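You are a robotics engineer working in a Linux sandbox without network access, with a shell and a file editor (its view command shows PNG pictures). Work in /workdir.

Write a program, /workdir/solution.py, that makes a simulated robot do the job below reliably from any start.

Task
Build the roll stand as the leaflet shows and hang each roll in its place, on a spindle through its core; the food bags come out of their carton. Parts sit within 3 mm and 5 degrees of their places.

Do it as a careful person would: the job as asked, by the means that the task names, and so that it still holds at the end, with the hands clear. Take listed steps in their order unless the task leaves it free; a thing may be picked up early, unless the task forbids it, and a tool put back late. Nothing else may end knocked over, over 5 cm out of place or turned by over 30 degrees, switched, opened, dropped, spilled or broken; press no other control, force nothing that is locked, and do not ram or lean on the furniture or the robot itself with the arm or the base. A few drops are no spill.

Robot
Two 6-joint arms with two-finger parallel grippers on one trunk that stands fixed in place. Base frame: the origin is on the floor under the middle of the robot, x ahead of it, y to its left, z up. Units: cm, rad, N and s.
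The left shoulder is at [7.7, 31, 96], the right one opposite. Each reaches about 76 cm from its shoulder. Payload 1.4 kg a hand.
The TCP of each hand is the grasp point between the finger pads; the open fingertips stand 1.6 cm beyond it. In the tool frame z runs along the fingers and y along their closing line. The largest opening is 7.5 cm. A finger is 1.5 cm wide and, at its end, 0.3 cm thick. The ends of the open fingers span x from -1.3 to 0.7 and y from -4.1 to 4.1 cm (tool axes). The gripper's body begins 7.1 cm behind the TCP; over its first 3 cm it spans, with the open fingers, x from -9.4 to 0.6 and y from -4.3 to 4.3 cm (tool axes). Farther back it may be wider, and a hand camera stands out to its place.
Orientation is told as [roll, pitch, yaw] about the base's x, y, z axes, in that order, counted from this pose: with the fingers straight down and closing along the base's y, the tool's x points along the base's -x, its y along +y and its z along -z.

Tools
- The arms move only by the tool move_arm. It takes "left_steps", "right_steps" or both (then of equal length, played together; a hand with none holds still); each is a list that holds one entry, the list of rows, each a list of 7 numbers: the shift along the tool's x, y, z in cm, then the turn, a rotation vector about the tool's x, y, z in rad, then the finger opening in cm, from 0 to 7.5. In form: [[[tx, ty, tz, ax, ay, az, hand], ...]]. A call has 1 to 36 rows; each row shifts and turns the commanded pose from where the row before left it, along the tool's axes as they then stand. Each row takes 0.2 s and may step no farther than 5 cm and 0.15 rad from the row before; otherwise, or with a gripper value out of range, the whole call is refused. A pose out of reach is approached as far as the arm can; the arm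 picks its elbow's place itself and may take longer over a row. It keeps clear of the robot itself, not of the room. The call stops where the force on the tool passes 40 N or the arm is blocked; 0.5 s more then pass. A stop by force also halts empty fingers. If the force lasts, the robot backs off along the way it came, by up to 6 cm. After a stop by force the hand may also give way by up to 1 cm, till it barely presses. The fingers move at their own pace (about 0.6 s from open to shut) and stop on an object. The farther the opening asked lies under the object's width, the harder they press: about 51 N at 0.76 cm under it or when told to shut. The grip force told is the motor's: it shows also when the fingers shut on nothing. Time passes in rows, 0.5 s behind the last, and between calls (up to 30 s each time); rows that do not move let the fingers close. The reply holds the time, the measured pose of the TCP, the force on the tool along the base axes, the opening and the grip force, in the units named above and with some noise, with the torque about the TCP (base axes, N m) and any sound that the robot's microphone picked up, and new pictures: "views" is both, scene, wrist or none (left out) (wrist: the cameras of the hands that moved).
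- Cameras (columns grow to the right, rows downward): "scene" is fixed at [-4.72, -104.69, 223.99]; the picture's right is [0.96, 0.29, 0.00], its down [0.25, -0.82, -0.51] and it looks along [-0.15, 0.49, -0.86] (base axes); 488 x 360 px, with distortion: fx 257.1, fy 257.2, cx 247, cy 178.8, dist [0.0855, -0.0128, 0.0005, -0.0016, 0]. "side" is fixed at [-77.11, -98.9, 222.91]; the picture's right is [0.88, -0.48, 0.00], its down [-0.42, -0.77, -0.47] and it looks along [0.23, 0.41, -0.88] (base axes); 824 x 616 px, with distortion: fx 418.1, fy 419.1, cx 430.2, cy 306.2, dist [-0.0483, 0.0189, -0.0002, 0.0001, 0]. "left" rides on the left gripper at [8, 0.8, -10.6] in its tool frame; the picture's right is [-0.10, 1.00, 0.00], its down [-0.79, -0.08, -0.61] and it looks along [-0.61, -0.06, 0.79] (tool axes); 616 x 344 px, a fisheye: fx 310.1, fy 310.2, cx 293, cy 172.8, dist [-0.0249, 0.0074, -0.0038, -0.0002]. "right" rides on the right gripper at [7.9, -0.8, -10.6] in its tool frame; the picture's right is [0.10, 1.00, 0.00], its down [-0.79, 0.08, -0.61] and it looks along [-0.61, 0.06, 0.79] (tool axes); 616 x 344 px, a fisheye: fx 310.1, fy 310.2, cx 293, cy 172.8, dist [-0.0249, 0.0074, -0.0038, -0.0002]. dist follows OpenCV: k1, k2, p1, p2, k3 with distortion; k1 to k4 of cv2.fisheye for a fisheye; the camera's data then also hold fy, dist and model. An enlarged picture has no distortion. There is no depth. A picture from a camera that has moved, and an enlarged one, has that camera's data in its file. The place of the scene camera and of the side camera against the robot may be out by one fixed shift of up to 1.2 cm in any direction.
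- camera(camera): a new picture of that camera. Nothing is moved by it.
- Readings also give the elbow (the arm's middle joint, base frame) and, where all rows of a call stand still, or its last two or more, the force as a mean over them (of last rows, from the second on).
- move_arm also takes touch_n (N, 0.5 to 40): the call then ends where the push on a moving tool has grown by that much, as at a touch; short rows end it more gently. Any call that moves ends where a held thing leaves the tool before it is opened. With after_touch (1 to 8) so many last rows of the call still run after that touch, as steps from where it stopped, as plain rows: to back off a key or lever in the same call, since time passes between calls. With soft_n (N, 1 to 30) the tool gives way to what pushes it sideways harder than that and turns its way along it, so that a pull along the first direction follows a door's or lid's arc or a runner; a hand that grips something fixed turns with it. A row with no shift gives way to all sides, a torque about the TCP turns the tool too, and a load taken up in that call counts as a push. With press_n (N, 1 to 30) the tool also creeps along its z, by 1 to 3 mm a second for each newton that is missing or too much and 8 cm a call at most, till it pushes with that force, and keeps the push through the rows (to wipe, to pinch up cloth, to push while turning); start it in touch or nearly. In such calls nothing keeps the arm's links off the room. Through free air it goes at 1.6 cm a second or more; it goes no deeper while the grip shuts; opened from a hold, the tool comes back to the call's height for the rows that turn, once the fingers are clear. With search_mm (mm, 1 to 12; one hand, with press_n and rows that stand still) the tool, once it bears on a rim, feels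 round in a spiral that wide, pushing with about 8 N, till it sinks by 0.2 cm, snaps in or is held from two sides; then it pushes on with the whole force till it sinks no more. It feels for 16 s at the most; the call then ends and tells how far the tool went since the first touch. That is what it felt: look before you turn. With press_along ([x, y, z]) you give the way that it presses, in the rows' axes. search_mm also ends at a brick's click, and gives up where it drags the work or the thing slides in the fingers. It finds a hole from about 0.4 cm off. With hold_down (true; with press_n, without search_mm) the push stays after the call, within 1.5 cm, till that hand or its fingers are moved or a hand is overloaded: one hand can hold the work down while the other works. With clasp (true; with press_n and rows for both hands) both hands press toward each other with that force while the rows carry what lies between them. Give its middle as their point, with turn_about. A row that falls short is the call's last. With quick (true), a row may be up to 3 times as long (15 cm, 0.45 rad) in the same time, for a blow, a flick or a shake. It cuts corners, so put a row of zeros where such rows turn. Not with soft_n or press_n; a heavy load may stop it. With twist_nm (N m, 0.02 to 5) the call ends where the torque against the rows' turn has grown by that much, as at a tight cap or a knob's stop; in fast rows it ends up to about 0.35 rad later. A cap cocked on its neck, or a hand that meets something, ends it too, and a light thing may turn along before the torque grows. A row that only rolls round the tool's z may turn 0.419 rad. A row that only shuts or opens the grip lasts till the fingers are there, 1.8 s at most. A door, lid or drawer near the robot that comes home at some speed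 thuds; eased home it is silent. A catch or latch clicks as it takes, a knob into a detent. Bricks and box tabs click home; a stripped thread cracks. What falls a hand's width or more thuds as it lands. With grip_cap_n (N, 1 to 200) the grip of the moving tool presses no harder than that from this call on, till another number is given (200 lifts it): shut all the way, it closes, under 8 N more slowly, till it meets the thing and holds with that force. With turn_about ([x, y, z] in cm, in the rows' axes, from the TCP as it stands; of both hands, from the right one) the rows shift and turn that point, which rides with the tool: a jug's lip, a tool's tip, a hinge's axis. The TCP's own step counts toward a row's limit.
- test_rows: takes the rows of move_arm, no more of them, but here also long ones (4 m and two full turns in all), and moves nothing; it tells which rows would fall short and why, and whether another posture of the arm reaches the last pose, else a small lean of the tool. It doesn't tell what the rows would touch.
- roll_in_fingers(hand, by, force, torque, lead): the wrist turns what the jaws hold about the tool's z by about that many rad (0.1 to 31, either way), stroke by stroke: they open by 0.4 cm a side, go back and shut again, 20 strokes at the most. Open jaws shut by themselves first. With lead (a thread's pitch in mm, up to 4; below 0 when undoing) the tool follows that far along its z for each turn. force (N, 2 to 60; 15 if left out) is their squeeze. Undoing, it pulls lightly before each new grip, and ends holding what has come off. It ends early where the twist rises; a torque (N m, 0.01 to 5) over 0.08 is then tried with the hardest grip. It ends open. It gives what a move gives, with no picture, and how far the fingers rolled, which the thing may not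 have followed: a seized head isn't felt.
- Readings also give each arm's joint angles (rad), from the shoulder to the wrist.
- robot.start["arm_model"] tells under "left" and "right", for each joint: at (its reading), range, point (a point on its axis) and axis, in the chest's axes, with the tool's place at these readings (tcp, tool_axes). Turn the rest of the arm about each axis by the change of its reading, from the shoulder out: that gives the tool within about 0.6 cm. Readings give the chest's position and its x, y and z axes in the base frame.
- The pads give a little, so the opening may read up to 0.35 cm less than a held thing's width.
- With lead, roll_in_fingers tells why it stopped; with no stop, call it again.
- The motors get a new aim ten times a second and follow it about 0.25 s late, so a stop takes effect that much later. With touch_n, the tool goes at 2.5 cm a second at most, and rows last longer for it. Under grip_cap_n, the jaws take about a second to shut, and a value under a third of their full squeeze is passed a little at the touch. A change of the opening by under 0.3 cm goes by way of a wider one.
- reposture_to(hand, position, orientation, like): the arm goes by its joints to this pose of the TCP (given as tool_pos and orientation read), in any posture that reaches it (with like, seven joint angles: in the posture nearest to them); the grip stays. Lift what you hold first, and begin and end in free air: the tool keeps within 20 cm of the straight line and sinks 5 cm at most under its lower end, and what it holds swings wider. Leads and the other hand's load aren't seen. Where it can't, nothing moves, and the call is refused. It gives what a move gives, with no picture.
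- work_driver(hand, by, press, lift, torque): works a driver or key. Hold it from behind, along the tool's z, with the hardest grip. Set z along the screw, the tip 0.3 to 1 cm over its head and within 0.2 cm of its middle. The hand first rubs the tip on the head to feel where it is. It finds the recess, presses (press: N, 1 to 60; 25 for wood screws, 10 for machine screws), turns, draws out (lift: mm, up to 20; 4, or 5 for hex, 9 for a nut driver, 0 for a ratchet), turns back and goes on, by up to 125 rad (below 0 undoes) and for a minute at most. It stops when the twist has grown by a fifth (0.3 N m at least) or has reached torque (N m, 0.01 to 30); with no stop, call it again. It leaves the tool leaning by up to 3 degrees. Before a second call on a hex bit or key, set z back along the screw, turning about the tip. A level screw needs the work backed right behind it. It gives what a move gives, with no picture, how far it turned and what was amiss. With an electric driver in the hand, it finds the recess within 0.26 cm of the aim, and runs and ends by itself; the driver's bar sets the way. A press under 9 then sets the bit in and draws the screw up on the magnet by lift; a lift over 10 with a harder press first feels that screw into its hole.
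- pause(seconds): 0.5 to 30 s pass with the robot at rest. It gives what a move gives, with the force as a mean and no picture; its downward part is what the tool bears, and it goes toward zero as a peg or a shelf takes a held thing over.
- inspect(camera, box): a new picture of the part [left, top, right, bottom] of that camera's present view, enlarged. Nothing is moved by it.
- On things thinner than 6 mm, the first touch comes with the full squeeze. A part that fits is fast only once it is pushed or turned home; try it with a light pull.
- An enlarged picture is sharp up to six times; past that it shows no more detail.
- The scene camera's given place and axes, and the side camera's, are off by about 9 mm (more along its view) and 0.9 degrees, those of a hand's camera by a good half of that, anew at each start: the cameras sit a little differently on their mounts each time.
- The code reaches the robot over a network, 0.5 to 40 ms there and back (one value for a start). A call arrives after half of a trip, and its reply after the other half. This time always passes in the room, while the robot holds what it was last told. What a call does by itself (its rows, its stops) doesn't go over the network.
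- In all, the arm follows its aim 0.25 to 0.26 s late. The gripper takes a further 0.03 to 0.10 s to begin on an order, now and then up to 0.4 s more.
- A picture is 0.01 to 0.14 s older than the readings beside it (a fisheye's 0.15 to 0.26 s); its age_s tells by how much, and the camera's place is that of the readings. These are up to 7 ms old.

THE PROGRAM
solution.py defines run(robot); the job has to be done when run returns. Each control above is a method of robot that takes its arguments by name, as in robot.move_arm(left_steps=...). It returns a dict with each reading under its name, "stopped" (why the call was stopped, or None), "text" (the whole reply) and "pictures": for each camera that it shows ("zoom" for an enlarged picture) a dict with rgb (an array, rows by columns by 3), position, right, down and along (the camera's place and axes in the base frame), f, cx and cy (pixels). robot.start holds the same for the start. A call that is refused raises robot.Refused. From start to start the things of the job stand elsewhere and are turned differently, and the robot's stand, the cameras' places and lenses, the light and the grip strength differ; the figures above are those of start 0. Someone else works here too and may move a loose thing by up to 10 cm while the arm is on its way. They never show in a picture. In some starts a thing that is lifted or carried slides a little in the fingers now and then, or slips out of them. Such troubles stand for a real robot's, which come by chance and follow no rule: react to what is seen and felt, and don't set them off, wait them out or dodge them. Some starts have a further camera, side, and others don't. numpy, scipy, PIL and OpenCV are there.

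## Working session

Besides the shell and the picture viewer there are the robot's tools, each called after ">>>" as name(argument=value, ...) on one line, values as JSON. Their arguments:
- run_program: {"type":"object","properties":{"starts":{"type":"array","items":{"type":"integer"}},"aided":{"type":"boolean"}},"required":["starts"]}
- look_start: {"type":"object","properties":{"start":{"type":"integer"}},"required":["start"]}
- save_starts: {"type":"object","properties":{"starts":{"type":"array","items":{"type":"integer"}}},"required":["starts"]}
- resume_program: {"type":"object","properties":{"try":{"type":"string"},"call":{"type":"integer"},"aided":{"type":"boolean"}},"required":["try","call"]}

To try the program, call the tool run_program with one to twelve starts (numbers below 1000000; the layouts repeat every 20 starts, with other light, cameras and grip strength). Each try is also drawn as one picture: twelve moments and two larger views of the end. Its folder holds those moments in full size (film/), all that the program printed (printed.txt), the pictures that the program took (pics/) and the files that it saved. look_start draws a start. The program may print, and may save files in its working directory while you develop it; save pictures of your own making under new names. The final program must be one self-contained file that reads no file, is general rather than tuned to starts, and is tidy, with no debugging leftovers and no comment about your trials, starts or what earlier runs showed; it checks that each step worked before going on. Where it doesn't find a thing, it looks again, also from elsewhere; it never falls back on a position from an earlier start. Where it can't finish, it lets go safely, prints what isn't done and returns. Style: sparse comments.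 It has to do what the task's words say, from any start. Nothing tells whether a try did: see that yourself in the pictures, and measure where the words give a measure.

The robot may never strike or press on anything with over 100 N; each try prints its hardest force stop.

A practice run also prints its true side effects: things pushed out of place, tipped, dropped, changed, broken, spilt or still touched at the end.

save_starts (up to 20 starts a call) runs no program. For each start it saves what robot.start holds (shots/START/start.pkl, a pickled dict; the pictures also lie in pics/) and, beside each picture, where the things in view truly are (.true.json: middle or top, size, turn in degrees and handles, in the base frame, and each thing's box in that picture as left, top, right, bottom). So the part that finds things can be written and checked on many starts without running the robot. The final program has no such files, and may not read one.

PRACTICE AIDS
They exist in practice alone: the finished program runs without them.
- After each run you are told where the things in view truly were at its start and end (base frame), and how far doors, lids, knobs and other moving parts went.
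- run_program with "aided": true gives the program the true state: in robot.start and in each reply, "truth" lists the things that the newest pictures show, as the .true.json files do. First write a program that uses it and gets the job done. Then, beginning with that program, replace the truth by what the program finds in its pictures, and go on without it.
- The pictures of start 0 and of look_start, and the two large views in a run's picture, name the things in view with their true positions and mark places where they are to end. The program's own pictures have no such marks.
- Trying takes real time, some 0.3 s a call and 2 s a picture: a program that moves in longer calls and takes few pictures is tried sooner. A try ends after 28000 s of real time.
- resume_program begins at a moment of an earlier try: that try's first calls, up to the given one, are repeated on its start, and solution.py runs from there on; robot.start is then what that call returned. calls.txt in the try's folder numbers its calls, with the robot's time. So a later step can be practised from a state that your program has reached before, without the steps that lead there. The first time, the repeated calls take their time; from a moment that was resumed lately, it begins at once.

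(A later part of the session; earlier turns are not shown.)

```bash
cd /workdir && cat src/g_skills.py
```

```text
# ---------------------------------------------------------------- handling

TOUCH = 22
SQUEEZE = {"carton": 14, **dict.fromkeys(ROLLS, 35)}
LEANS = np.arange(-0.2, 0.91, 0.1)
EDGEWAYS = (-np.pi / 2, np.pi / 2)
NO_WAY = -np.inf, None


def grips(xs, zs, leans, spins=0.0, best=(0.0, 0.2), weights=(0.06, 0.6)):
    """Tool poses across a part, in its axes, and what each costs for straying from the best x and lean.

    Both count forward, away from the hand's camera.
    """
    x, z, lean, flip, spin = grid(xs, zs, leans, (0, np.pi), spins)
    poses = turn(X, spin) @ turn(Z, flip) @ shift(x, 0, z) @ turn(Y, -lean) @ FINGERS_DOWN
    cost = weights[0] * abs(x - best[0]) + weights[1] * abs(lean - best[1]) + 0.4 * (z - z.min()) + 0.6 * abs(spin)
    return poses, cost


def usual_grips(part):
    if part.shape is PANEL:
        poses, cost = grips((-10.3, -6.5, -5.6, -4.7, -1.2, 0, 1.2, 4.7, 5.6), 0, LEANS, best=(1.5, 0.3), weights=(0.08, 0.6))
        return shift(z=panel_top(poses[:, 0, 3]) - 2.4) @ poses, cost
    if part.shape is RAIL:
        faces = grips(np.arange(-9, 9.1, 1.5), 2.1, LEANS)
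        edges = grips(np.arange(-1.2, 1.3, 0.3), 0.2, (-0.1, 0, 0.1, 0.2), EDGEWAYS, best=(0, 0))
        return np.vstack([faces[0], shift(z=1.6) @ edges[0]]), np.r_[faces[1], edges[1] - 0.8]
    if part.shape is CARTON:
        return grips(np.arange(-4, 4.1, 1), 3.4, LEANS, best=(-2, 0.2))
    if part.shape is SPINDLE:
        return grips(np.arange(-4, 4.1, 2), (0.4, 1.1, 1.4), LEANS, (-0.4, 0, 0.4))
    return grips(np.arange(-8, 8.1, 1), 0.3, LEANS[:10], (-0.4, 0, 0.4), best=(-3, 0.4), weights=(0.1, 0.8))


def girth(part, grasps):
    """The part's width between the pads."""
    edgeways = (abs(grasps[..., 2, 1]) > 0.7) & (not isinstance(part.shape, Rod))
    return np.where(edgeways, part.shape.high[2], 2 * part.shape.high[1])


def backed(grasps, distance):
    """Grips drawn straight off the part."""
    away = unit(np.cross(grasps[..., :3, 1], X))
    away *= -np.sign((away * grasps[..., :3, 2]).sum(-1, keepdims=True))
    return along(away * np.asarray(distance)[..., None]) @ grasps


def ends_of(part):
    """Points on each end of a part."""
    skin = part.shape.skin
    return [apply(part.pose, skin[side * skin[:, 0] > 0.6 * part.shape.high[0]][::3]) for side in (-1, 1)]


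class Worker(Watcher):
    """Picks things up, passes them from hand to hand and puts them down."""

    def __init__(self, robot):
        super().__init__(robot)
        self.spoilt = []

    def around(self, part):
        return [other for other in self.still() if not other.rides(part)]

    def obstacles(self, part):
        return [other for other in self.around(part) if other.name not in ("board", "table")]

    def packed(self, part):
        return part.holder in self.named("carton")

    def mistrust(self, part):
        """Unless a hand has it, the part is to be looked for anew, along with the carton that it is in."""
        if not any(part.rides(hand) for hand in self.hands):
            self.forget(part.holder if self.packed(part) else part)

    def forward(self, rod):
        """Turns a held rod's axes so that its x points away from the hand's camera and its z toward the hand."""
        tool = inv(rod.place)
        self.reframe(rod, rod.pose @ turn(X, np.arctan2(tool[1, 2], -tool[2, 2])) @ turn(Z, np.pi * (tool[0, 0] > 0)))

    def ease(self, hand, part, places, grasps):
        """How well the hand gets at the part with each grip at each place: 1 is well, 0 is only just."""
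        places, grasps = np.broadcast_arrays(places, grasps)
        tools = places @ grasps
        ease = np.minimum(hand.reaches(tools, raised(tools, 8.0), places @ backed(grasps, 5)) / 0.14, 1)
        k = ease > 0
        if k.any():
            fingers = apply(tools[k], finger_skin(np.minimum(girth(part, grasps[k]) + 0.7, OPEN)))
            ease[k] = np.minimum(ease[k], (clearance(fingers, self.around(part), far=0.5) + 0.15) / 0.6)
            k = ease > 0
        if k.any():
            ease[k] = np.minimum(ease[k], self.gaps(hand, hand.solve(tools[k])[0], BODY_SKIN, self.around(part), 1.8) / 1.8)
        return ease

    def serves(self, hand, goals):
        """Whether the grip on the held part will do at these stages."""
        return all(self.ease(hand, hand.held, stage, inv(hand.held.place)).max() > 0 for stage in goals)

    def rate(self, hand, part, options, stages, enough=1):
        """The merit of each grip, up to 2; at least the best few are worked out. At each stage one pose has to serve."""
        grasps, cost = options
        cost = cost + sum(0.8 * np.exp(-apart(part.pose @ grasps, tool, 5) / 1.5) for tool in self.spoilt)
        room = np.min([np.ones(len(cost))] + [hand.reaches(stage[:, None] @ grasps).max(0) for stage in stages], axis=0)
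        hope = np.where(room > 0.04, 2 * np.minimum(room / 0.14, 1) - cost, -np.inf)
        order = np.argsort(-hope)[:np.isfinite(hope).sum()]
        merit = np.full(len(cost), -np.inf)
        for some in (order[k:k + 30] for k in range(0, len(order), 30)):
            if (merit > hope[some[0]]).sum() >= enough:
                break
            ease = np.minimum(clearance(apply(grasps[some], BODY_SKIN), [Part("", part.shape, shift())], far=1.4) - 0.2, 1)
            for stage in stages:
                k = ease > 0.3
                ease[k] = np.minimum(ease[k], self.ease(hand, part, stage[:, None], grasps[some[k]]).max(0))
            merit[some] = np.where(ease > 0.3, 2 * ease - cost[some], -np.inf)
        return merit

    def choose(self, hand, part, options, stages):
        """The merit of the best grip, and that grip."""
        merit = self.rate(hand, part, options, stages)
        return merit.max(), options[0][merit.argmax()]

    def sight(self, hands, part):
        """Tells whether a part shows where it is thought to be. If it seems to have slid or pivoted, that is noted."""
        views, watched = self.shoot(*hands), [part] + [part.holder] * (part.holder in self.things)
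        fit = self.recheck(hands, {thing: unsure(thing) for thing in watched}, views)
        ends, share = fit.support([part], across=True) if fit else (0, 0.0)
        if fit and fit.support([part])[0] < (10 if part.holder.name in ROLLS else 25):
            return False
        if self.packed(part) or (ends >= 5 and share > 0.7):
            return bool(fit)
        place, doubt = part.place, part.doubt
        self.relocate(part, views, 0.16 if fit and ends < 5 else 0.05)
        if apart(place, part.place, 10) > 1.0:
            return False
        part.place, part.doubt = place, doubt
        return bool(fit)

    def seek(self, hand, part):
        """Looks at a part with this hand's camera from one place after another, and tells whether it showed."""
        eyes, hands, place = [], [hand] + [self.other(hand)] * part.rides(self.other(hand)), part.place
        while not self.sight(hands, part):
            eyes.append(hand.camera.pose)
            if len(eyes) > 4:
                part.place = place
                return False
            self.watch(hand, ends_of(part), span=(24, 36), steep=0.25 if len(hands) > 1 else 0.8, unlike=eyes)
        return True

    def opening_for(self, hand, part, grasp):
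        """The opening that leaves the fingers as far from the part as from its neighbours."""
        plays = np.r_[0.7, np.arange(1.0, 3.6, 0.5)]
        openings = np.minimum(girth(part, grasp) + plays, OPEN)
        others = self.around(part) + [p for p in self.limbs(self.other(hand)) if not p.rides(part)]
        return openings[np.argmax(np.minimum(plays / 2, clearance(apply(part.pose @ grasp, finger_skin(openings)), others)))]

    def take(self, hand, part, grasp):
        """Looks at the part from just off it, comes in and shuts the fingers on it."""
        def off(distance):
            return part.pose @ backed(grasp, distance)

        self.jaws(hand, OPEN)
        gaps = np.arange(2.0, 12.0, 0.5)
        free = clearance(apply(off(gaps), finger_skin(OPEN)), self.still()) > 1.3
        gap = gaps[np.argmax(free & (clearance(apply(off(gaps), finger_skin(0.0)), [part]) > 1.3))]
        if not part.rides(self.other(hand)):
            self.make_room(hand, off(np.array([0, gap])), 3.0)
        self.go(hand, off(gap + 1))
        self.settle(hand, off(gap), 0.5)
        expected = part.pose
        if not self.seek(hand, part) or apart(expected, part.pose, 10) > 2.0:
            self.mistrust(part)
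            raise Trouble(f"the {part.name} is not where it was")
        if apart(hand.pose, off(gap), 10) > 1.2:
            self.go(hand, off(gap))
            self.look([hand], {part: 4 * SEEN})
        opening, width = self.opening_for(hand, part, grasp), girth(part, grasp)
        self.spoilt.append(off(0))
        self.jaws(hand, opening)
        self.settle(hand, off(gap - 0.8), 0.25)
        if self.slide(hand, off(0.15), touch_n=TOUCH):
            self.slide(hand, off(gap))
            self.mistrust(part)
            raise Trouble(f"the fingers met something on their way to the {part.name}")
        self.settle(hand, off(0), 0.2, 5, way=(off(0) - off(1))[:3, 3], goes=2)
        self.jaws(hand, 0, grip_cap_n=SQUEEZE.get(part.name, 200))
        if abs(hand.width + 0.1 - width) > 0.3 + 0.06 * width:
            self.jaws(hand, opening)
            self.slide(hand, off(gap))
            self.mistrust(part)
            raise Trouble(f"the fingers did not close on the {part.name}")
        self.spoilt.pop()
        grasp = nudge(grasp, offset(grasp, inv(part.pose) @ hand.pose) * (1, 0, 1, 0, 1, 0))
        part.home = part.place if part.home is None else part.home
        part.holder, part.place, part.doubt = hand, inv(grasp), SEEN
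        hand.held, hand.girth, self.recent = part, width, []

    def lift(self, hand):
        """Raises the held part till it is free."""
        part, heights = hand.held, np.arange(2.5, 9.0, 0.5)
        free = clearance(apply(raised(part.pose, heights), part.shape.skin), self.still()) > 1.5
        if self.slide(hand, raised(hand.pose, heights[np.argmax(free)] + 0.5), touch_n=30):
            raise Trouble(f"the {part.name} is caught")

    def let_go(self, hand, holder):
        """Opens the fingers and draws them off the part, which stays with this holder."""
        part, hand.held, self.recent = hand.held, None, []
        grasp = inv(part.pose) @ hand.pose
        self.relax(hand)
        part.put(part.pose, holder)
        self.jaws(hand, self.opening_for(hand, part, grasp), grip_cap_n=200)
        poses = part.pose @ backed(grasp, np.arange(1.5, 9.0, 0.5))
        gaps = clearance(apply(poses, finger_skin(0.0)), self.still() + self.limbs(self.other(hand)), far=1.5)
        if self.slide(hand, poses[np.argmax(np.where(hand.reaches(poses) > -0.02, gaps, -9))], touch_n=TOUCH):
            raise Trouble(f"the {hand.name} hand is caught at the {part.name}")

    def carrying(self, hand, pose):
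        """The tool pose that brings the held part to this pose."""
        return pose @ inv(hand.held.pose) @ hand.pose

    def put_down(self, hand, places):
        """Sets the held part down at the first handy one of these places. If it has pivoted, that rights it."""
        part = hand.held
        pivots = np.radians([0, -12, 12, -24, 24, -36, 36, -48, 48])
        skins = apply(self.board.pose @ raised(places, 0.6), part.shape.skin)
        merit = 4 * clearance(skins, [thing for thing in self.things if not thing.rides(hand)], far=0.5)
        merit -= np.linspace(0, 0.6, len(places))
        ease = self.ease(hand, part, self.board.pose @ places[:, None], inv(turn(Y, pivots) @ part.place))
        k, n = np.unravel_index(np.argmax(ease + merit[:, None] - 1.5 * abs(pivots)), ease.shape)
        pose, pivot = self.board.pose @ places[k], turn(Y, pivots[n])
        self.go(hand, raised(pose @ inv(pivot @ part.place), 3.5 + 22 * abs(np.sin(pivots[n]))))
        self.look([hand], {part: 0.25 * unsure(part)})
        part.place = pivot @ part.place
        self.slide(hand, self.carrying(hand, raised(pose, 1.5)), pace=0.8, free=not n)
        if not n:
            self.settle(hand, self.carrying(hand, raised(pose, 1.0)), 0.25)
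        self.slide(hand, self.carrying(hand, raised(pose, -0.1)), free=False, touch_n=TOUCH)
        self.let_go(hand, self.board)
        part.place, part.doubt = places[k], unsure(part)
        if isinstance(part.shape, Rod):
            self.reframe(part, unspun(part.pose))

    def put_back(self, hand):
        """Sets the held part down in a rack or a cradle, or else on a free spot. The carton goes where it stood."""
        part = hand.held
        if part.shape is CARTON:
            return self.put_down(hand, part.home[None])
        x, flip = grid((0, -3, 3), (0, np.pi))
        places = (rests(part)[:, None] @ shift(x) @ turn(Z, flip)).reshape(-1, 4, 4)
        if isinstance(part.shape, Rod):
            self.forward(part)
            x, y, yaw = RANDOM.uniform((-6, -56, -np.pi), (24, 52, np.pi), (3000, 3)).T
            spots = flat_pose(x, y, ground(x, y) + part.shape.radius, yaw)
            skins = apply(self.board.pose @ spots, part.shape.skin)
            free = (clearance(skins, self.obstacles(part), far=2.5) > 2) & (clearance(skins, [self.board], far=1) > -0.2)
            places = (np.vstack([places, spots[free][:30]])[:, None] @ turn(X, np.linspace(-0.8, 0.8, 5))).reshape(-1, 4, 4)
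        return self.put_down(hand, places)

    def meeting(self, first, second, merit):
        """A level frame in the air in which two hands can work together and which of their ways suits it, or None.

        Each of first and second is a hand with its tool poses in the frame's axes: a row of them for each way.
        """
        count = 40000
        x, y, z, yaw, spin = RANDOM.uniform((26, -22, 86, -np.pi, -1.5), (54, 24, 108, np.pi, 1.5), (count, 5)).T
        frames, way = flat_pose(x, y, z, yaw) @ turn(X, spin), RANDOM.integers(len(merit), size=count)
        k, room, toil = np.arange(count), np.full(count, 0.25), 0.05 * z + 0.15 * self.overhang(frames)
        for hand, poses in (first, second):
            for step in range(poses.shape[1]):
                tools = frames[k] @ poses[way[k], step]
                q, left = hand.solve(tools)
                room[k] = np.minimum(room[k], left)
                travel = np.linalg.norm((q - hand.q) * JOINT_LEVERS, axis=1)
                toil[k] += (0.003 * travel + 0.5 * tools[:, 2, 2] + 0.1 * self.overhang(tools)) / poses.shape[1]
                k = k[room[k] > 0.08]
        (hand, poses), (other, others) = first, second
        for i in k[np.argsort(toil[k] - merit[way[k]] - 5 * room[k])][:600]:
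            ghost = hand.ghost(frames[i] @ poses[way[i], 0])
            q, others_q = hand.solve(frames[i] @ poses[way[i]])[0], other.solve(frames[i] @ others[way[i]])[0]
            if (self.gaps(other, others_q, BODY_SKIN, ghost, 2.0).min() > 1.8 and all(
                    self.gaps(*arm, parts=self.still(), far=4.5).min() > 4 for arm in ((hand, q), (other, others_q)))):
                return frames[i], way[i]
        return None

    def plan_hand_over(self, giver, gives, takes):
        """From rated grips of both hands, the best way to pass a part: its merit, the two grips and the meeting pose."""
        pairs = np.column_stack(grid(*(np.flatnonzero(np.isfinite(merit)) for _, merit in (gives, takes))))
        if not len(pairs):
            return None
        i, j = RANDOM.permutation(pairs)[:1500].T
        gripper = [Part("", p.shape, shift(y=side * 1.5)) for p, side in zip(giver.body, (-1, 1, 0, 0))]
        skin = np.vstack([finger_skin(OPEN), BODY_SKIN])[::2]
        gap = clearance(apply(inv(gives[0][i]) @ takes[0][j], skin), gripper, far=3.0)
        merit = np.where(gap > 1.5, 0.5 * (gives[1][i] - 2) + takes[1][j] + 0.4 * (gap - 3), -np.inf)
        k = np.argsort(-merit)[:min(np.isfinite(merit).sum(), 200)]
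        gives, takes = gives[0][i[k]], takes[0][j[k]]
        found = len(k) and self.meeting((giver, backed(gives[:, None], (0, 4))),
                                        (self.other(giver), backed(takes[:, None], (0, 7))), merit[k])
        return (merit[k[found[1]]] - 0.4, gives[found[1]], takes[found[1]], found[0]) if found else None

    def plan_passing(self, first, part, takes, and_back):
        """The merit and the steps of passing a part on from this hand, and perhaps back, into one of these rated grips."""
        options, second, last = usual_grips(part), self.other(first), []
        if second.held or first.held not in (part, None):
            return NO_WAY
        if and_back:
            way = self.plan_hand_over(second, (options[0], self.rate(second, part, options, [], np.inf)), takes)
            if not way:
                return NO_WAY
            takes, last = (way[1][None], np.array(way[:1])), [(first, *way[2:])]
        if first.held:
            gives = inv(part.place)[None], np.full(1, 2.0)
        else:
            gives = options[0], self.rate(first, part, options, [part.pose[None]], np.inf)
        way = self.plan_hand_over(first, gives, takes)
        return (way[0], [(first, way[1], None)] * (not first.held) + [(second, *way[2:])] + last) if way else NO_WAY

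    def plan(self, part, options, goals, takers):
        """The best way to get a part into one of these hands with a grip that serves at the goals: merit and steps."""
        if part.holder in takers and self.serves(part.holder, goals):
            return 2.0, []
        ways = [NO_WAY]
        for hand in takers:
            if not hand.held and part.holder not in self.hands:
                merit, grasp = self.choose(hand, part, options, [part.pose[None], *goals])
                ways.append((merit, [(hand, grasp, None)]))
        if best_of(ways)[0] < 0.2:
            takes = {hand: (options[0], self.rate(hand, part, options, goals, np.inf)) for hand in takers}
            ways += [self.plan_passing(self.other(hand), part, takes[hand], False) for hand in takers]
            for k, hand in enumerate(takers * 8):
                if best_of(ways)[0] < -0.6 - 0.08 * k and (part.shape is not PANEL or part.holder is hand):
                    ways.append(self.plan_passing(hand, part, takes[hand], True))
        return best_of(ways) if np.isfinite(best_of(ways)[0]) else NO_WAY

    def fetch(self, part, steps):
        """Each step is a hand, its grip, and where the other hand is to offer the part if that has it."""
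        if steps is None:
            self.mistrust(part)
            raise Trouble(f"no hand can bring the {part.name} to its place")
        for hand, grasp, pose in steps:
            giver = self.other(hand)
            if pose is None:
                self.take(hand, part, grasp)
                self.lift(hand)
            else:
                self.go(giver, self.carrying(giver, pose))
                self.take(hand, part, grasp)
                self.let_go(giver, hand)
        return part.holder
```

```bash
cd /workdir && cat src/h_job.py src/j_run.py; ls runs/028_start127 | grep step; cat dev.py | head -60; cat z_run.py
```

```text
# ---------------------------------------------------------------- the stand

class Slot:
    """A place in the stand, with the poses in the base's axes in which a part fills it, and the parts now in it."""

    def __init__(self, label, name, places):
        self.label, self.name, self.places = label, name, places
        self.parts, self.redone = {}, 0


class Seat(Slot):
    """The part's ends, at the lever from its middle, meet the joint at the entry's height; it is clear at the depth."""

    def __init__(self, label, name, places, lever, entry, depth):
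        super().__init__(label, name, places)
        self.lever, self.entry, self.depth = lever, entry, depth

    def tilted(self, first, second, x=0.0, first_y=0.0, second_y=0.0):
        """Poses beside the seated one, from the heights and sideways shifts of the part's -x end and +x end."""
        return (shift(x, (first_y + second_y) / 2, (first + second) / 2)
                @ turn(Z, (second_y - first_y) / (2 * self.lever)) @ turn(Y, (first - second) / (2 * self.lever)))

    def way_in(self):
        """One end feels its way in with a sideways sweep, then the other."""
        t = np.linspace(0, 1, 121)
        first = self.entry + np.interp(t, (0, 0.15, 0.5, 0.7), (0.45, -0.4, -0.55, -0.7))
        second = self.entry + np.interp(t, (0, 0.15, 0.5, 0.7, 1), (1.5, 0.65, 0.5, -0.4, -0.6))
        early, late = (np.interp(t, (a, a + 0.05, a + 0.15, a + 0.35), (0, 1, 1, 0)) for a in (0.13, 0.65))
        sweep = 0.4 * np.sin(2 * np.pi * t / 0.15)
        if self.name == "panel":
            x = np.interp(t, (0.4, 0.55, 1), (0.45, -0.15, 0))
        else:
            x = 0.35 * (early + 0.5 * late) * np.sin(2 * np.pi * t / 0.1)
        return self.tilted(first, second, x, early * sweep, (early + late) * sweep)


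ACROSS = turn(Z, [np.pi / 2, -np.pi / 2])
IN_PLACE = spread(0.35, 0.15, 0.25, 0.4, 0.8, 0.7)


def misfit(part, place):
    """How far a part of the stand is from its place, along itself or at its ends across; 1 is what is allowed."""
    ends = apply(inv(place) @ part.place, [(-GROOVE_Y, 0, 0), (GROOVE_Y, 0, 0)])
    lengthwise, across = {"panel": (0.35, 0.4), "rail": (0.35, 0.4), "spindle": (0.19, 0.55)}.get(part.name, (0.19, 0.8))
    return max(abs(ends[:, 0].mean()) / lengthwise, abs(ends[:, 1:]).max() / across)


class Builder(Worker):
    """Puts the stand together."""

    def __init__(self, robot):
        super().__init__(robot)
        self.grooves = [Seat(f"{side} panel", "panel", shift(0, [y], FLOOR), 14, 1.0, 1.0)
                        for side, y in (("right", -GROOVE_Y), ("left", GROOVE_Y))]
        self.notches = [Seat(f"{end} rail", "rail", shift(x, 0, FLOOR + z - NOTCH) @ ACROSS, GROOVE_Y, NOTCH, 3.4)
                        for end, x, z in zip(("rear", "front"), (RAIL_X, -RAIL_X), RAIL_SEATS[::-1])]
        self.slots, self.base = self.grooves + self.notches, None

    def slot_of(self, part):
        return next((slot for slot in self.slots if part in slot.parts), None)

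    def vacate(self, slot):
        if slot:
            for part in slot.parts:
                part.doubt = unsure(part)
            slot.parts = {}

    def forget(self, part):
        self.vacate(self.slot_of(part))
        super().forget(part)

    def take(self, hand, part, grasp):
        super().take(hand, part, grasp)
        self.vacate(self.slot_of(part))

    def shift_view(self, hand, slot, eyes):
        """Takes a camera to where it sees the nearer end of a slot's last part from a new side."""
        eyes.append(hand.camera.pose)
        part = list(slot.parts)[-1]
        ends = sorted(ends_of(part), key=lambda end: np.linalg.norm(end[0] - hand.shoulder()))
        self.watch(hand, ends[:1], span=(20, 30), steep=0.7, across=part.pose[:3, 0], unlike=eyes)

    def audit(self, slot, hands, leeway=1.0):
        """Looks whether a slot's parts sit in their places. If they do not, the slot is to be filled anew."""
        doubts, eyes, shown = {**dict.fromkeys(slot.parts, IN_PLACE), self.base: NUDGED}, [], False
        for hand in hands + hands[:1] + [None]:
            if self.examine(hands, doubts):
                shown, worst = True, max(misfit(*item) for item in slot.parts.items())
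                if worst < leeway + 0.15 * slot.redone:
                    for part, place in slot.parts.items():
                        part.place = place @ shift(offset(place, part.place)[0] * (part.shape is not RAIL))
                        part.doubt = None
                    return
            if hand:
                self.shift_view(hand, slot, eyes)
        slot.redone += 1
        for part in list(slot.parts) * (not shown):
            self.forget(part)
        self.vacate(slot)
        raise Trouble(f"the {slot.label} does not sit in its place")

    def align(self, hand, place, within, doubts):
        """Holds the part at this pose in the base's axes, as both cameras see it."""
        part = hand.held
        for _ in range(3):
            self.settle(hand, self.carrying(hand, self.base.pose @ place), within, 14)
            if not self.examine([hand, self.other(hand)], doubts):
                raise Trouble(f"the {part.name} does not show over its place")
            if apart(part.pose, self.base.pose @ place, 14) < 2 * within:
                return

    def insert(self, hand, seat):
        part, observer, way = hand.held, self.other(hand), seat.way_in()
        place = seat.places[self.ease(hand, part, self.base.pose @ seat.places, inv(part.place)).argmax()]
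        self.go(hand, self.carrying(hand, self.base.pose @ raised(place, seat.depth + 3)))
        x, z = grid((10.5, 12, 13.5), (-1, 1, 3))
        mouth = np.c_[x, 0 * x, z + seat.entry]
        self.watch(observer, [apply(self.base.pose @ place, mouth * (side, 1, 1) + (0, y, 0))
                              for side in (-1, 1) for y in (-0.6, 0.6)], span=(22, 36), steep=0.35,
                   avoid=hand.ghost(self.carrying(hand, self.base.pose @ place)))
        doubts = {part: unsure(part), self.base: NUDGED}
        for aside in (0, 0.1, -0.1, 0.25, -0.25):
            aim = place @ shift(y=aside)
            self.align(hand, raised(aim @ way[0], seat.depth - seat.entry + 1.5), 0.5, doubts)
            self.align(hand, raised(aim @ way[0], seat.depth - seat.entry), 0.2, {part: 0.25 * doubts[part], self.base: 4 * SEEN})
            if self.enter(hand, seat, aim, doubts):
                self.let_go(hand, self.base)
                part.place, seat.parts = place, {part: place}
                return self.audit(seat, [observer, hand])
            self.slide(hand, raised(hand.pose, seat.depth + 1))
        raise Trouble(f"the {seat.label} does not go in")

    def enter(self, hand, seat, place, doubts):
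        """Works the held part into its seat, and tells whether it is home."""
        part, hands = hand.held, [hand, self.other(hand)]

        def height():
            self.recheck(hands, doubts)
            miss = offset(self.base.pose @ place, part.pose)
            return miss[2] + seat.lever * abs(miss[4]) if np.hypot(*miss[:2]) < 0.7 else np.inf

        self.slide(hand, *self.carrying(hand, self.base.pose @ place @ seat.way_in()), pace=0.22, free=False)
        if height() > seat.entry - 0.15:
            return False
        for push in (0.5, 1.2):
            t = np.linspace(0, 1, 25)
            z = np.interp(t, (0, 0.7), (seat.entry - 0.6, -push))
            way = seat.tilted(z, z, 0, *[0.15 * np.sin(4 * np.pi * t)] * 2)
            self.slide(hand, *self.carrying(hand, self.base.pose @ place @ way), pace=0.3, free=False)
            if height() < 0.35:
                return True
        return False

    def fill(self, seat, relay=None):
        """Fills a seat. If no hand gets a part there, the relay seat is filled and the other hand takes it from there."""
        parts, ways = [part for part in self.named(seat.name) if self.slot_of(part) in (None, relay)], []
        if not parts:
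            raise Trouble(f"the {seat.label} is missing")
        for part in [part for part in parts if part.holder in self.hands] or sorted(parts, key=lambda p: bool(self.slot_of(p))):
            ways.append((*self.plan(part, usual_grips(part), [self.base.pose @ seat.places], self.hands), part))
            if ways[-1][0] > 1.2:
                break
        merit, steps, part = best_of(ways)
        if relay and not relay.parts and merit < 0.5:
            return self.fill(relay)
        self.insert(self.fetch(part, steps), seat)


# ---------------------------------------------------------------- the whole job

class Job(Hanger):
    """Does one step after another, and picks up the thread after a setback."""

    def survey(self):
        self.find_board()
        self.place_trunk()
        for region in REGIONS[:2] + REGIONS[:5]:
            self.scan(region)
        absent = [part for part in self.things if not self.in_rack(part)]
        self.things = [part for part in self.things if part not in absent]
        self.base, self.carton, *rolls = laid_out(self.board)
        white = Part("white", ROLLS["white"], IN_CARTON, self.carton)
        white.doubt = SEEN
        self.missing = [self.base, self.carton, *rolls, white, *absent]
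        self.retrieve()

    def in_rack(self, part):
        place, merit = part.place, self.try_place(part, self.recent, 2 * SEEN)
        part.place, part.doubt = place, None
        return merit > 0.55

    def guesses(self, part):
        """Places in the board's axes at which a missing part may well be."""
        poses = [part.pose]
        if part.name == "white" and self.carton in self.things:
            poses += list(self.carton.pose @ IN_CARTON @ shift((0, -2.5, -5, -7.5, 2.5, 5)))
        if part.shape is SPINDLE:
            for roll in self.loose_rolls():
                if np.linalg.norm(roll.pose[:3, 3] - part.pose[:3, 3]) < 20:
                    poses += list(unspun(roll.pose) @ shift(np.arange(-15, 16, 3), 0, -CORE_PLAY))
        if isinstance(part.shape, Rod) and all(seat.parts for seat in self.grooves):
            poses += [self.base.pose @ raised(berth.places[0], CORE_PLAY * (part.shape is SPINDLE))
                      for berth in self.berths if not berth.parts]
        slides = (0, -3, 3, -6, 6) if part.shape in (PANEL, RAIL, SPINDLE) else (0,)
        return [inv(self.board.pose) @ pose for pose in poses] + [place @ shift(x) for x in slides for place in rests(part)]

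    def loose_rolls(self):
        return [roll for name in ROLLS for roll in self.named(name) if not self.slot_of(roll)]

    def nest(self, part):
        """Notes what a part that has been found lies in, and which way round the base is to be built on."""
        if self.in_carton(part):
            self.stow(part)
        if part is self.base and len(self.family(part)) == 1 and not -0.75 * np.pi < heading(part.pose) <= 0.25 * np.pi:
            part.place = part.place @ turn(Z, np.pi)
        for seat in [seat for seat in self.grooves + self.notches if seat.name == part.name and not seat.parts]:
            for place in seat.places[apart(self.base.pose @ seat.places, part.pose, 11) < 0.6]:
                part.holder, part.place, part.doubt, seat.parts = self.base, place, None, {part: place}
        for roll in self.loose_rolls() * (part.shape is SPINDLE):
            ends = apply(inv(roll.pose) @ part.pose, [(-ROLL_HALF, 0, 0), (ROLL_HALF, 0, 0)])
            if np.linalg.norm(ends[:, 1:], axis=1).max() < CORE_R and abs(ends[:, 0]).min() < 1.3 * ROLL_HALF:
                self.rest(part, roll)

    def retrieve(self):
        """Looks for all that is missing. What is not found stays missing."""
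        for part in list(self.missing):
            if part in self.missing and self.find(part, self.guesses(part)):
                self.nest(part)

    def step(self):
        """Does the next thing that is to be done; tells whether there was one."""
        if self.base not in self.things:
            raise Trouble("the base is missing")
        slot = next((slot for slot in self.slots if not slot.parts), None)
        if slot in self.berths:
            self.load(slot)
        elif slot in self.notches:
            self.fill(slot)
        elif slot and any(later.parts for later in self.notches):
            raise Trouble(f"the {slot.label} is out of place under the rails")
        elif slot:
            self.fill(slot, self.grooves[1] if slot is self.grooves[0] else None)
        elif self.carton.home is not None and (abs(offset(self.carton.home, self.carton.place)) > (2.5, 2.5, 9, 9, 9, 0.3)).any():
            self.move_carton(self.carton.home)
        else:
            for slot in self.slots[::-1]:
                self.audit(slot, self.hands, 1.3)
            return False
        return True

    def recover(self, setbacks):
        """Finds out how things stand. After every second setback in a row, rolls and spindles are taken up afresh."""
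        for hand in self.hands:
            self.relax(hand)
            if hand.held and self.in_carton(hand.held):
                roll = hand.held
                self.let_go(hand, self.carton)
                self.stow(roll)
            self.rise(hand, 1.5)
        for hand in self.hands * (setbacks == 3):
            self.scan(REGIONS[2], [hand])
        for hand, part in [(hand, hand.held) for hand in self.hands if hand.held]:
            seen = self.seek(self.other(hand), part)
            for thing in self.contents(part):
                if seen and not self.seek(self.other(hand), thing):
                    self.forget(thing)
            if not seen or part is self.carton or (setbacks % 2 == 0 and isinstance(part.shape, Rod)):
                self.put_back(hand)
            if not seen:
                self.forget(part)
        if self.base in self.things and not self.seek(min(self.hands, key=lambda hand: bool(hand.held)), self.base):
            self.forget(self.base)
        self.retrieve()

    def work(self):
        setbacks = 0
        for _ in range(45):
            try:
                if self.base is None:
                    self.survey()
                elif setbacks:
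                    self.recover(setbacks)
                if not self.step():
                    return True
                setbacks = 0
            except (Trouble, self.robot.Refused) as trouble:
                print(f"Setback: {trouble}.")
                setbacks += 1
                if setbacks > 7:
                    break
        return False

    def withdraw(self):
        """Sets down what is still held, and takes the hands clear of the work."""
        for hand in self.hands * 3:
            try:
                if hand.held:
                    self.put_back(hand)
                self.park(hand)
            except (Trouble, self.robot.Refused) as trouble:
                print(f"Setback: {trouble}.")


def run(robot):
    job = Job(robot)
    done = job.work()
    job.withdraw()
    undone = [slot.label for slot in job.slots if not slot.parts] or ["putting the carton back and the last check"]
    print("The stand is built and the rolls hang." if done else f"Not done: {', '.join(undone)}.")
step031.pkl
step071.pkl
step099.pkl
step126.pkl
step132.pkl
step141.pkl
step155.pkl
step161.pkl
step170.pkl
step178.pkl
step183.pkl
"""offline helpers"""
import glob,pickle,json,time
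for f in sorted(glob.glob('/workdir/src/[a-y]_*.py')): exec(compile(open(f).read(),f,'exec'))
from lay import layout
from mont import mont
np.set_printoptions(precision=2,suppress=True,linewidth=170)
def rpy(p,o):
    T=shift(*p);T[:3,:3]=Rotation.from_euler('xyz',o).as_matrix();return T@FINGERS_DOWN
class H:
    def __init__(s,pose,mount): s.place=pose;s.mount=mount
    @property
    def pose(s): return s.place
def hand_parts(h,w):
    return [Part('f',FINGERS[s],shift(0,s*w/2,0),h) for s in(-1,1)]+[Part('palm',PALM,np.eye(4),h)]
def truth_parts(s):
    L=layout(s);B=flat_pose(*L['org'],BOARD_Z,L['yaw'])
    P=[Part('board',BOARD,B),Part('rack',RACK,B),Part('leaflet',LEAFLET,B),Part('base',BASE,flat_pose(*L['base'],BOARD_Z,L['byaw']))]
    for t in L['T']:
        n=t['name'];c=t['centre'];y=np.radians(t['yaw'])
        if abs(wrap(y-L['yaw']))<0.012:y=L['yaw']
        if 'panel' in n:P.append(Part('panel',PANEL,flat_pose(c[0],c[1],75,y)))
        if 'rail' in n:P.append(Part('rail',RAIL,flat_pose(c[0],c[1],75.5,y)))
        if 'spindle' in n:P.append(Part('spindle',SPINDLE,flat_pose(*c,y)))
        if 'carton' in n:P+= [Part('carton',CARTON,B@shift(0.3,-40.7,0)),Part('flap',FLAP,B@shift(0.3,-40.7,0))]
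        for k in ROLLS:
            if n.startswith(k):P.append(Part(k,ROLLS[k],flat_pose(*c,y)))
    return P
def draw(view,parts,wanted=None,sc=2,gamma=0.7):
    m=outline(view,parts,wanted or parts);pl,me=edges_near(view,m,4,3)
    im=cv2.resize((255*(view.rgb[...,::-1]/255)**gamma).astype(np.uint8),None,fx=sc,fy=sc,interpolation=cv2.INTER_CUBIC)
    hit=((np.abs(pl)<1.3)&(me>0.06)).any(1)
    for uv,h,sd in zip(m['uv'],hit,m['sides']):
        cv2.circle(im,tuple(((uv+.5)*sc*16-8).astype(int)),14,((0,255,0) if sd[0]!=sd[1] else (255,200,0)) if h else (0,0,255),-1,cv2.LINE_AA,4)
    return im
PAL=np.array([(60,160,60),(60,200,240),(20,80,170),(240,140,40),(170,170,170),(0,0,0),(255,0,255)],np.float32)
def classes(view): return (view.colours@PAL[:6]).astype(np.uint8)
def bgr(view,g=0.7): return (255*(view.rgb[...,::-1]/255)**g).astype(np.uint8)
class R: pass
_SH={**{k:v for k,v in list(globals().items()) if isinstance(v,Shape)},**{'roll:'+k:v for k,v in ROLLS.items()},**{f'finger:{k}':v for k,v in FINGERS.items()}}
class _Un(pickle.Unpickler):
    def persistent_load(s,k): return None if k=='robot' else globals()[k[6:]] if k.startswith('class:') else _SH.get(k)
def revive(v):
    rgb=v.rgb;cam,bl=v.camera,v.blockers;pic=dict(rgb=rgb,f=v.focal[0],fy=v.focal[1],cx=v.centre[0]+.5,cy=v.centre[1]+.5)
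    if v.dist is not None: pic.update(dist=v.dist,model='fisheye')
    G=cv2.GaussianBlur;cv2.GaussianBlur=lambda a,*k:a
    try: v.__init__(pic,cam,np.ones(3,np.float32))
    finally: cv2.GaussianBlur=G
    v.blockers=bl
def load(p):
    d=_Un(open(p,'rb')).load()
    for v in d.get('views',[]): revive(v)
    return d
_KEY=dict(base='stand base',panel='panel',rail='rail',spindle='spindle',carton='carton',silver='silver',brown='brown',blue='blue',white='white')
def _true_board(T):
    pan=sorted([t['centre'] for t in T if 'panel' in t['name']],key=lambda c:-c[1]);br=[t['centre'] for t in T if 'brown' in t['name']]
    if len(pan)<2 or not br: return None
    d=np.array(pan[0])-br[0];yaw=np.arctan2(-d[0],d[1])
    return flat_pose(*(np.array(pan[0][:2])-42.5*np.array([-np.sin(yaw),np.cos(yaw)])),BOARD_Z,yaw)
def _truth(self,parts,tag='=TRUE'):
    B=_TRUTH.get('board')
    if B is None or 'now' not in _TRUTH: return
    for p in parts:
        if not isinstance(p,Part): continue
        mid=apply(inv(self.board.pose)@p.pose,(p.shape.low+p.shape.high)/2)
        c=[(apply(inv(B),t['centre']),t) for t in _TRUTH['now'] if _KEY.get(p.name,'?') in t['name'] and not (p.name=='white' and 'carton' in t['name'])]
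        if c:
            v,t=min(c,key=lambda a:np.linalg.norm(a[0]-mid))
            dy=(np.degrees(heading(inv(self.board.pose)@p.pose))-t['yaw']+np.degrees(heading(B))+45)%90-45
            bad=np.linalg.norm(mid-v)>(1.5 if p.name=='carton' else 0.7) or (abs(dy)>3 and abs(p.pose[2,0])<0.5 and abs(p.pose[2,1])<0.2)
            log(f"    {'WRONG' if bad and tag=='=SEEN' else tag} {p.name} ({_v(v,1)}) tilt {t['tilt']} h {t['foot_top_z'][1]-t['foot_top_z'][0]:.1f} err ({_v(mid-v,1)}|{dy:.1f})")
def _after(name,fn):
    old=getattr(Job,name)
    def g(self,*a,**k):
        r=old(self,*a,**k);fn(self,r,*a,**k);return r
    setattr(Job,name,g)
def _before(name,fn):
    old=getattr(Job,name)
    def g(self,*a,**k):
        fn(self,*a,**k);return old(self,*a,**k)
    setattr(Job,name,g)
_after('recheck',lambda s,r,hands,doubts,views=None:_truth(s,list(doubts)+[t for t in s.limbs(*s.hands) if t in s.things and t not in doubts],'=SEEN' if r else '=TRUE'))
_after('find',lambda s,r,part,g:(log('FOUND' if r else 'NOTFOUND',part.name,_fmt(part.place)),_truth(s,[part],'=SEEN')))
_before('let_go',lambda s,hand,holder:log('RELEASE',hand.held.name,_d(offset(np.eye(4),inv(holder.pose)@hand.held.pose)),'F',_v(hand.force,0)))
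_before('take',lambda s,hand,part,g:log('TAKE',hand.name,part.name,f"x{-g[0,3]*np.sign(g[0,0]):.1f} z{g[2,3]:.1f} l{np.arcsin(-g[0,2]*np.sign(g[0,0])):.1f} s{np.arcsin(g[2,1]):.1f}"))
def _dump(s,what):
    keep,s.recent=s.recent,[];dump(f"step{_N['call']:03d}",dict(cell=s,truth=_TRUTH,n=_N));s.recent=keep;log(what,f"t={_N['t']:.0f}")
_before('step',lambda s:_dump(s,'STEP'))
_before('recover',lambda s,n:_dump(s,f'RECOVER {n}'))
_rel=Job.relocate
def _r(s,part,views,bias):
    p=part.place;dump(f"reloc{_N['call']:03d}",dict(cell=s,part=part,views=views,truth=_TRUTH));_rel(s,part,views,bias);log('RELOCATE',part.name,_d(offset(p,part.place)))
Job.relocate=_r
_det=Job.detect
def _dd(s,part,views,guesses):
    if s.base is not None and (_N['call']>40 or part.name in ('carton','white','spindle')): dump(f"det{_N['call']:03d}{part.name}",dict(cell=s,part=part,views=views,guesses=guesses,truth=_TRUTH))
    return _det(s,part,views,guesses)
Job.detect=_dd
_LAST={}
def _moved(s,r,control,**k):
    B=_TRUTH.get('board')
    if B is None or not r.get('pictures') or 'now' not in _TRUTH: return
    held=[(t.name,apply(inv(s.board.pose)@t.pose,(t.shape.low+t.shape.high)/2)) for t in s.things if any(t.rides(h) for h in s.hands)]
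    for t in _TRUTH['now']:
        c=apply(inv(B),t['centre']);old=_LAST.setdefault(t['name'],[])
        if any(_KEY[n] in t['name'] and np.linalg.norm(m-c)<8 for n,m in held): continue
        if all(np.linalg.norm(c-o)>0.22 for o in old):
            if _N['call']>30: log('    MOVED',t['name'],_v(c,1),'tilt',t['tilt'],'near',_v(min(old,key=lambda o:np.linalg.norm(o-c)),1) if old else '')
            old.append(c)
_after('call',_moved)
_rack=Job.in_rack
def _rk(s,part):
    r=_rack(s,part);log('RACK',part.name,_fmt(part.place),r);return r
Job.in_rack=_rk
_print=print
def print(*a):
    log('PRINT',*a)
    if str(a[0]).startswith('Setback'): log(traceback.format_exc())
    _print(_N['call'],*a)
KEEP=False
class _Un(pickle.Unpickler):
    def persistent_load(s,k): return None if k=='robot' else globals()[k[6:]] if k.startswith('class:') else _SHAPES.get(k)
RESUME=None
#RESUME#
_run=run
def run(robot):
    global Job
    r=_Robot(robot)
    if RESUME:
        d=_Un(open(RESUME,'rb')).load();c=d['cell'];c.robot=r;c.recent=[];_TRUTH.update(d['truth']);_N.update(d['n'])
        _J=Job;Job=lambda r:c
    elif 'truth' in robot.start:
        tr=robot.start['truth'];_TRUTH['board']=_true_board(tr['things'] if isinstance(tr,dict) else tr)
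    try: _run(r)
    except Exception as e: log(traceback.format_exc());_print('CRASH',_N['call'],repr(e))
    _print(_N['call'],_N['t'],round(time.time()-_T0))
```

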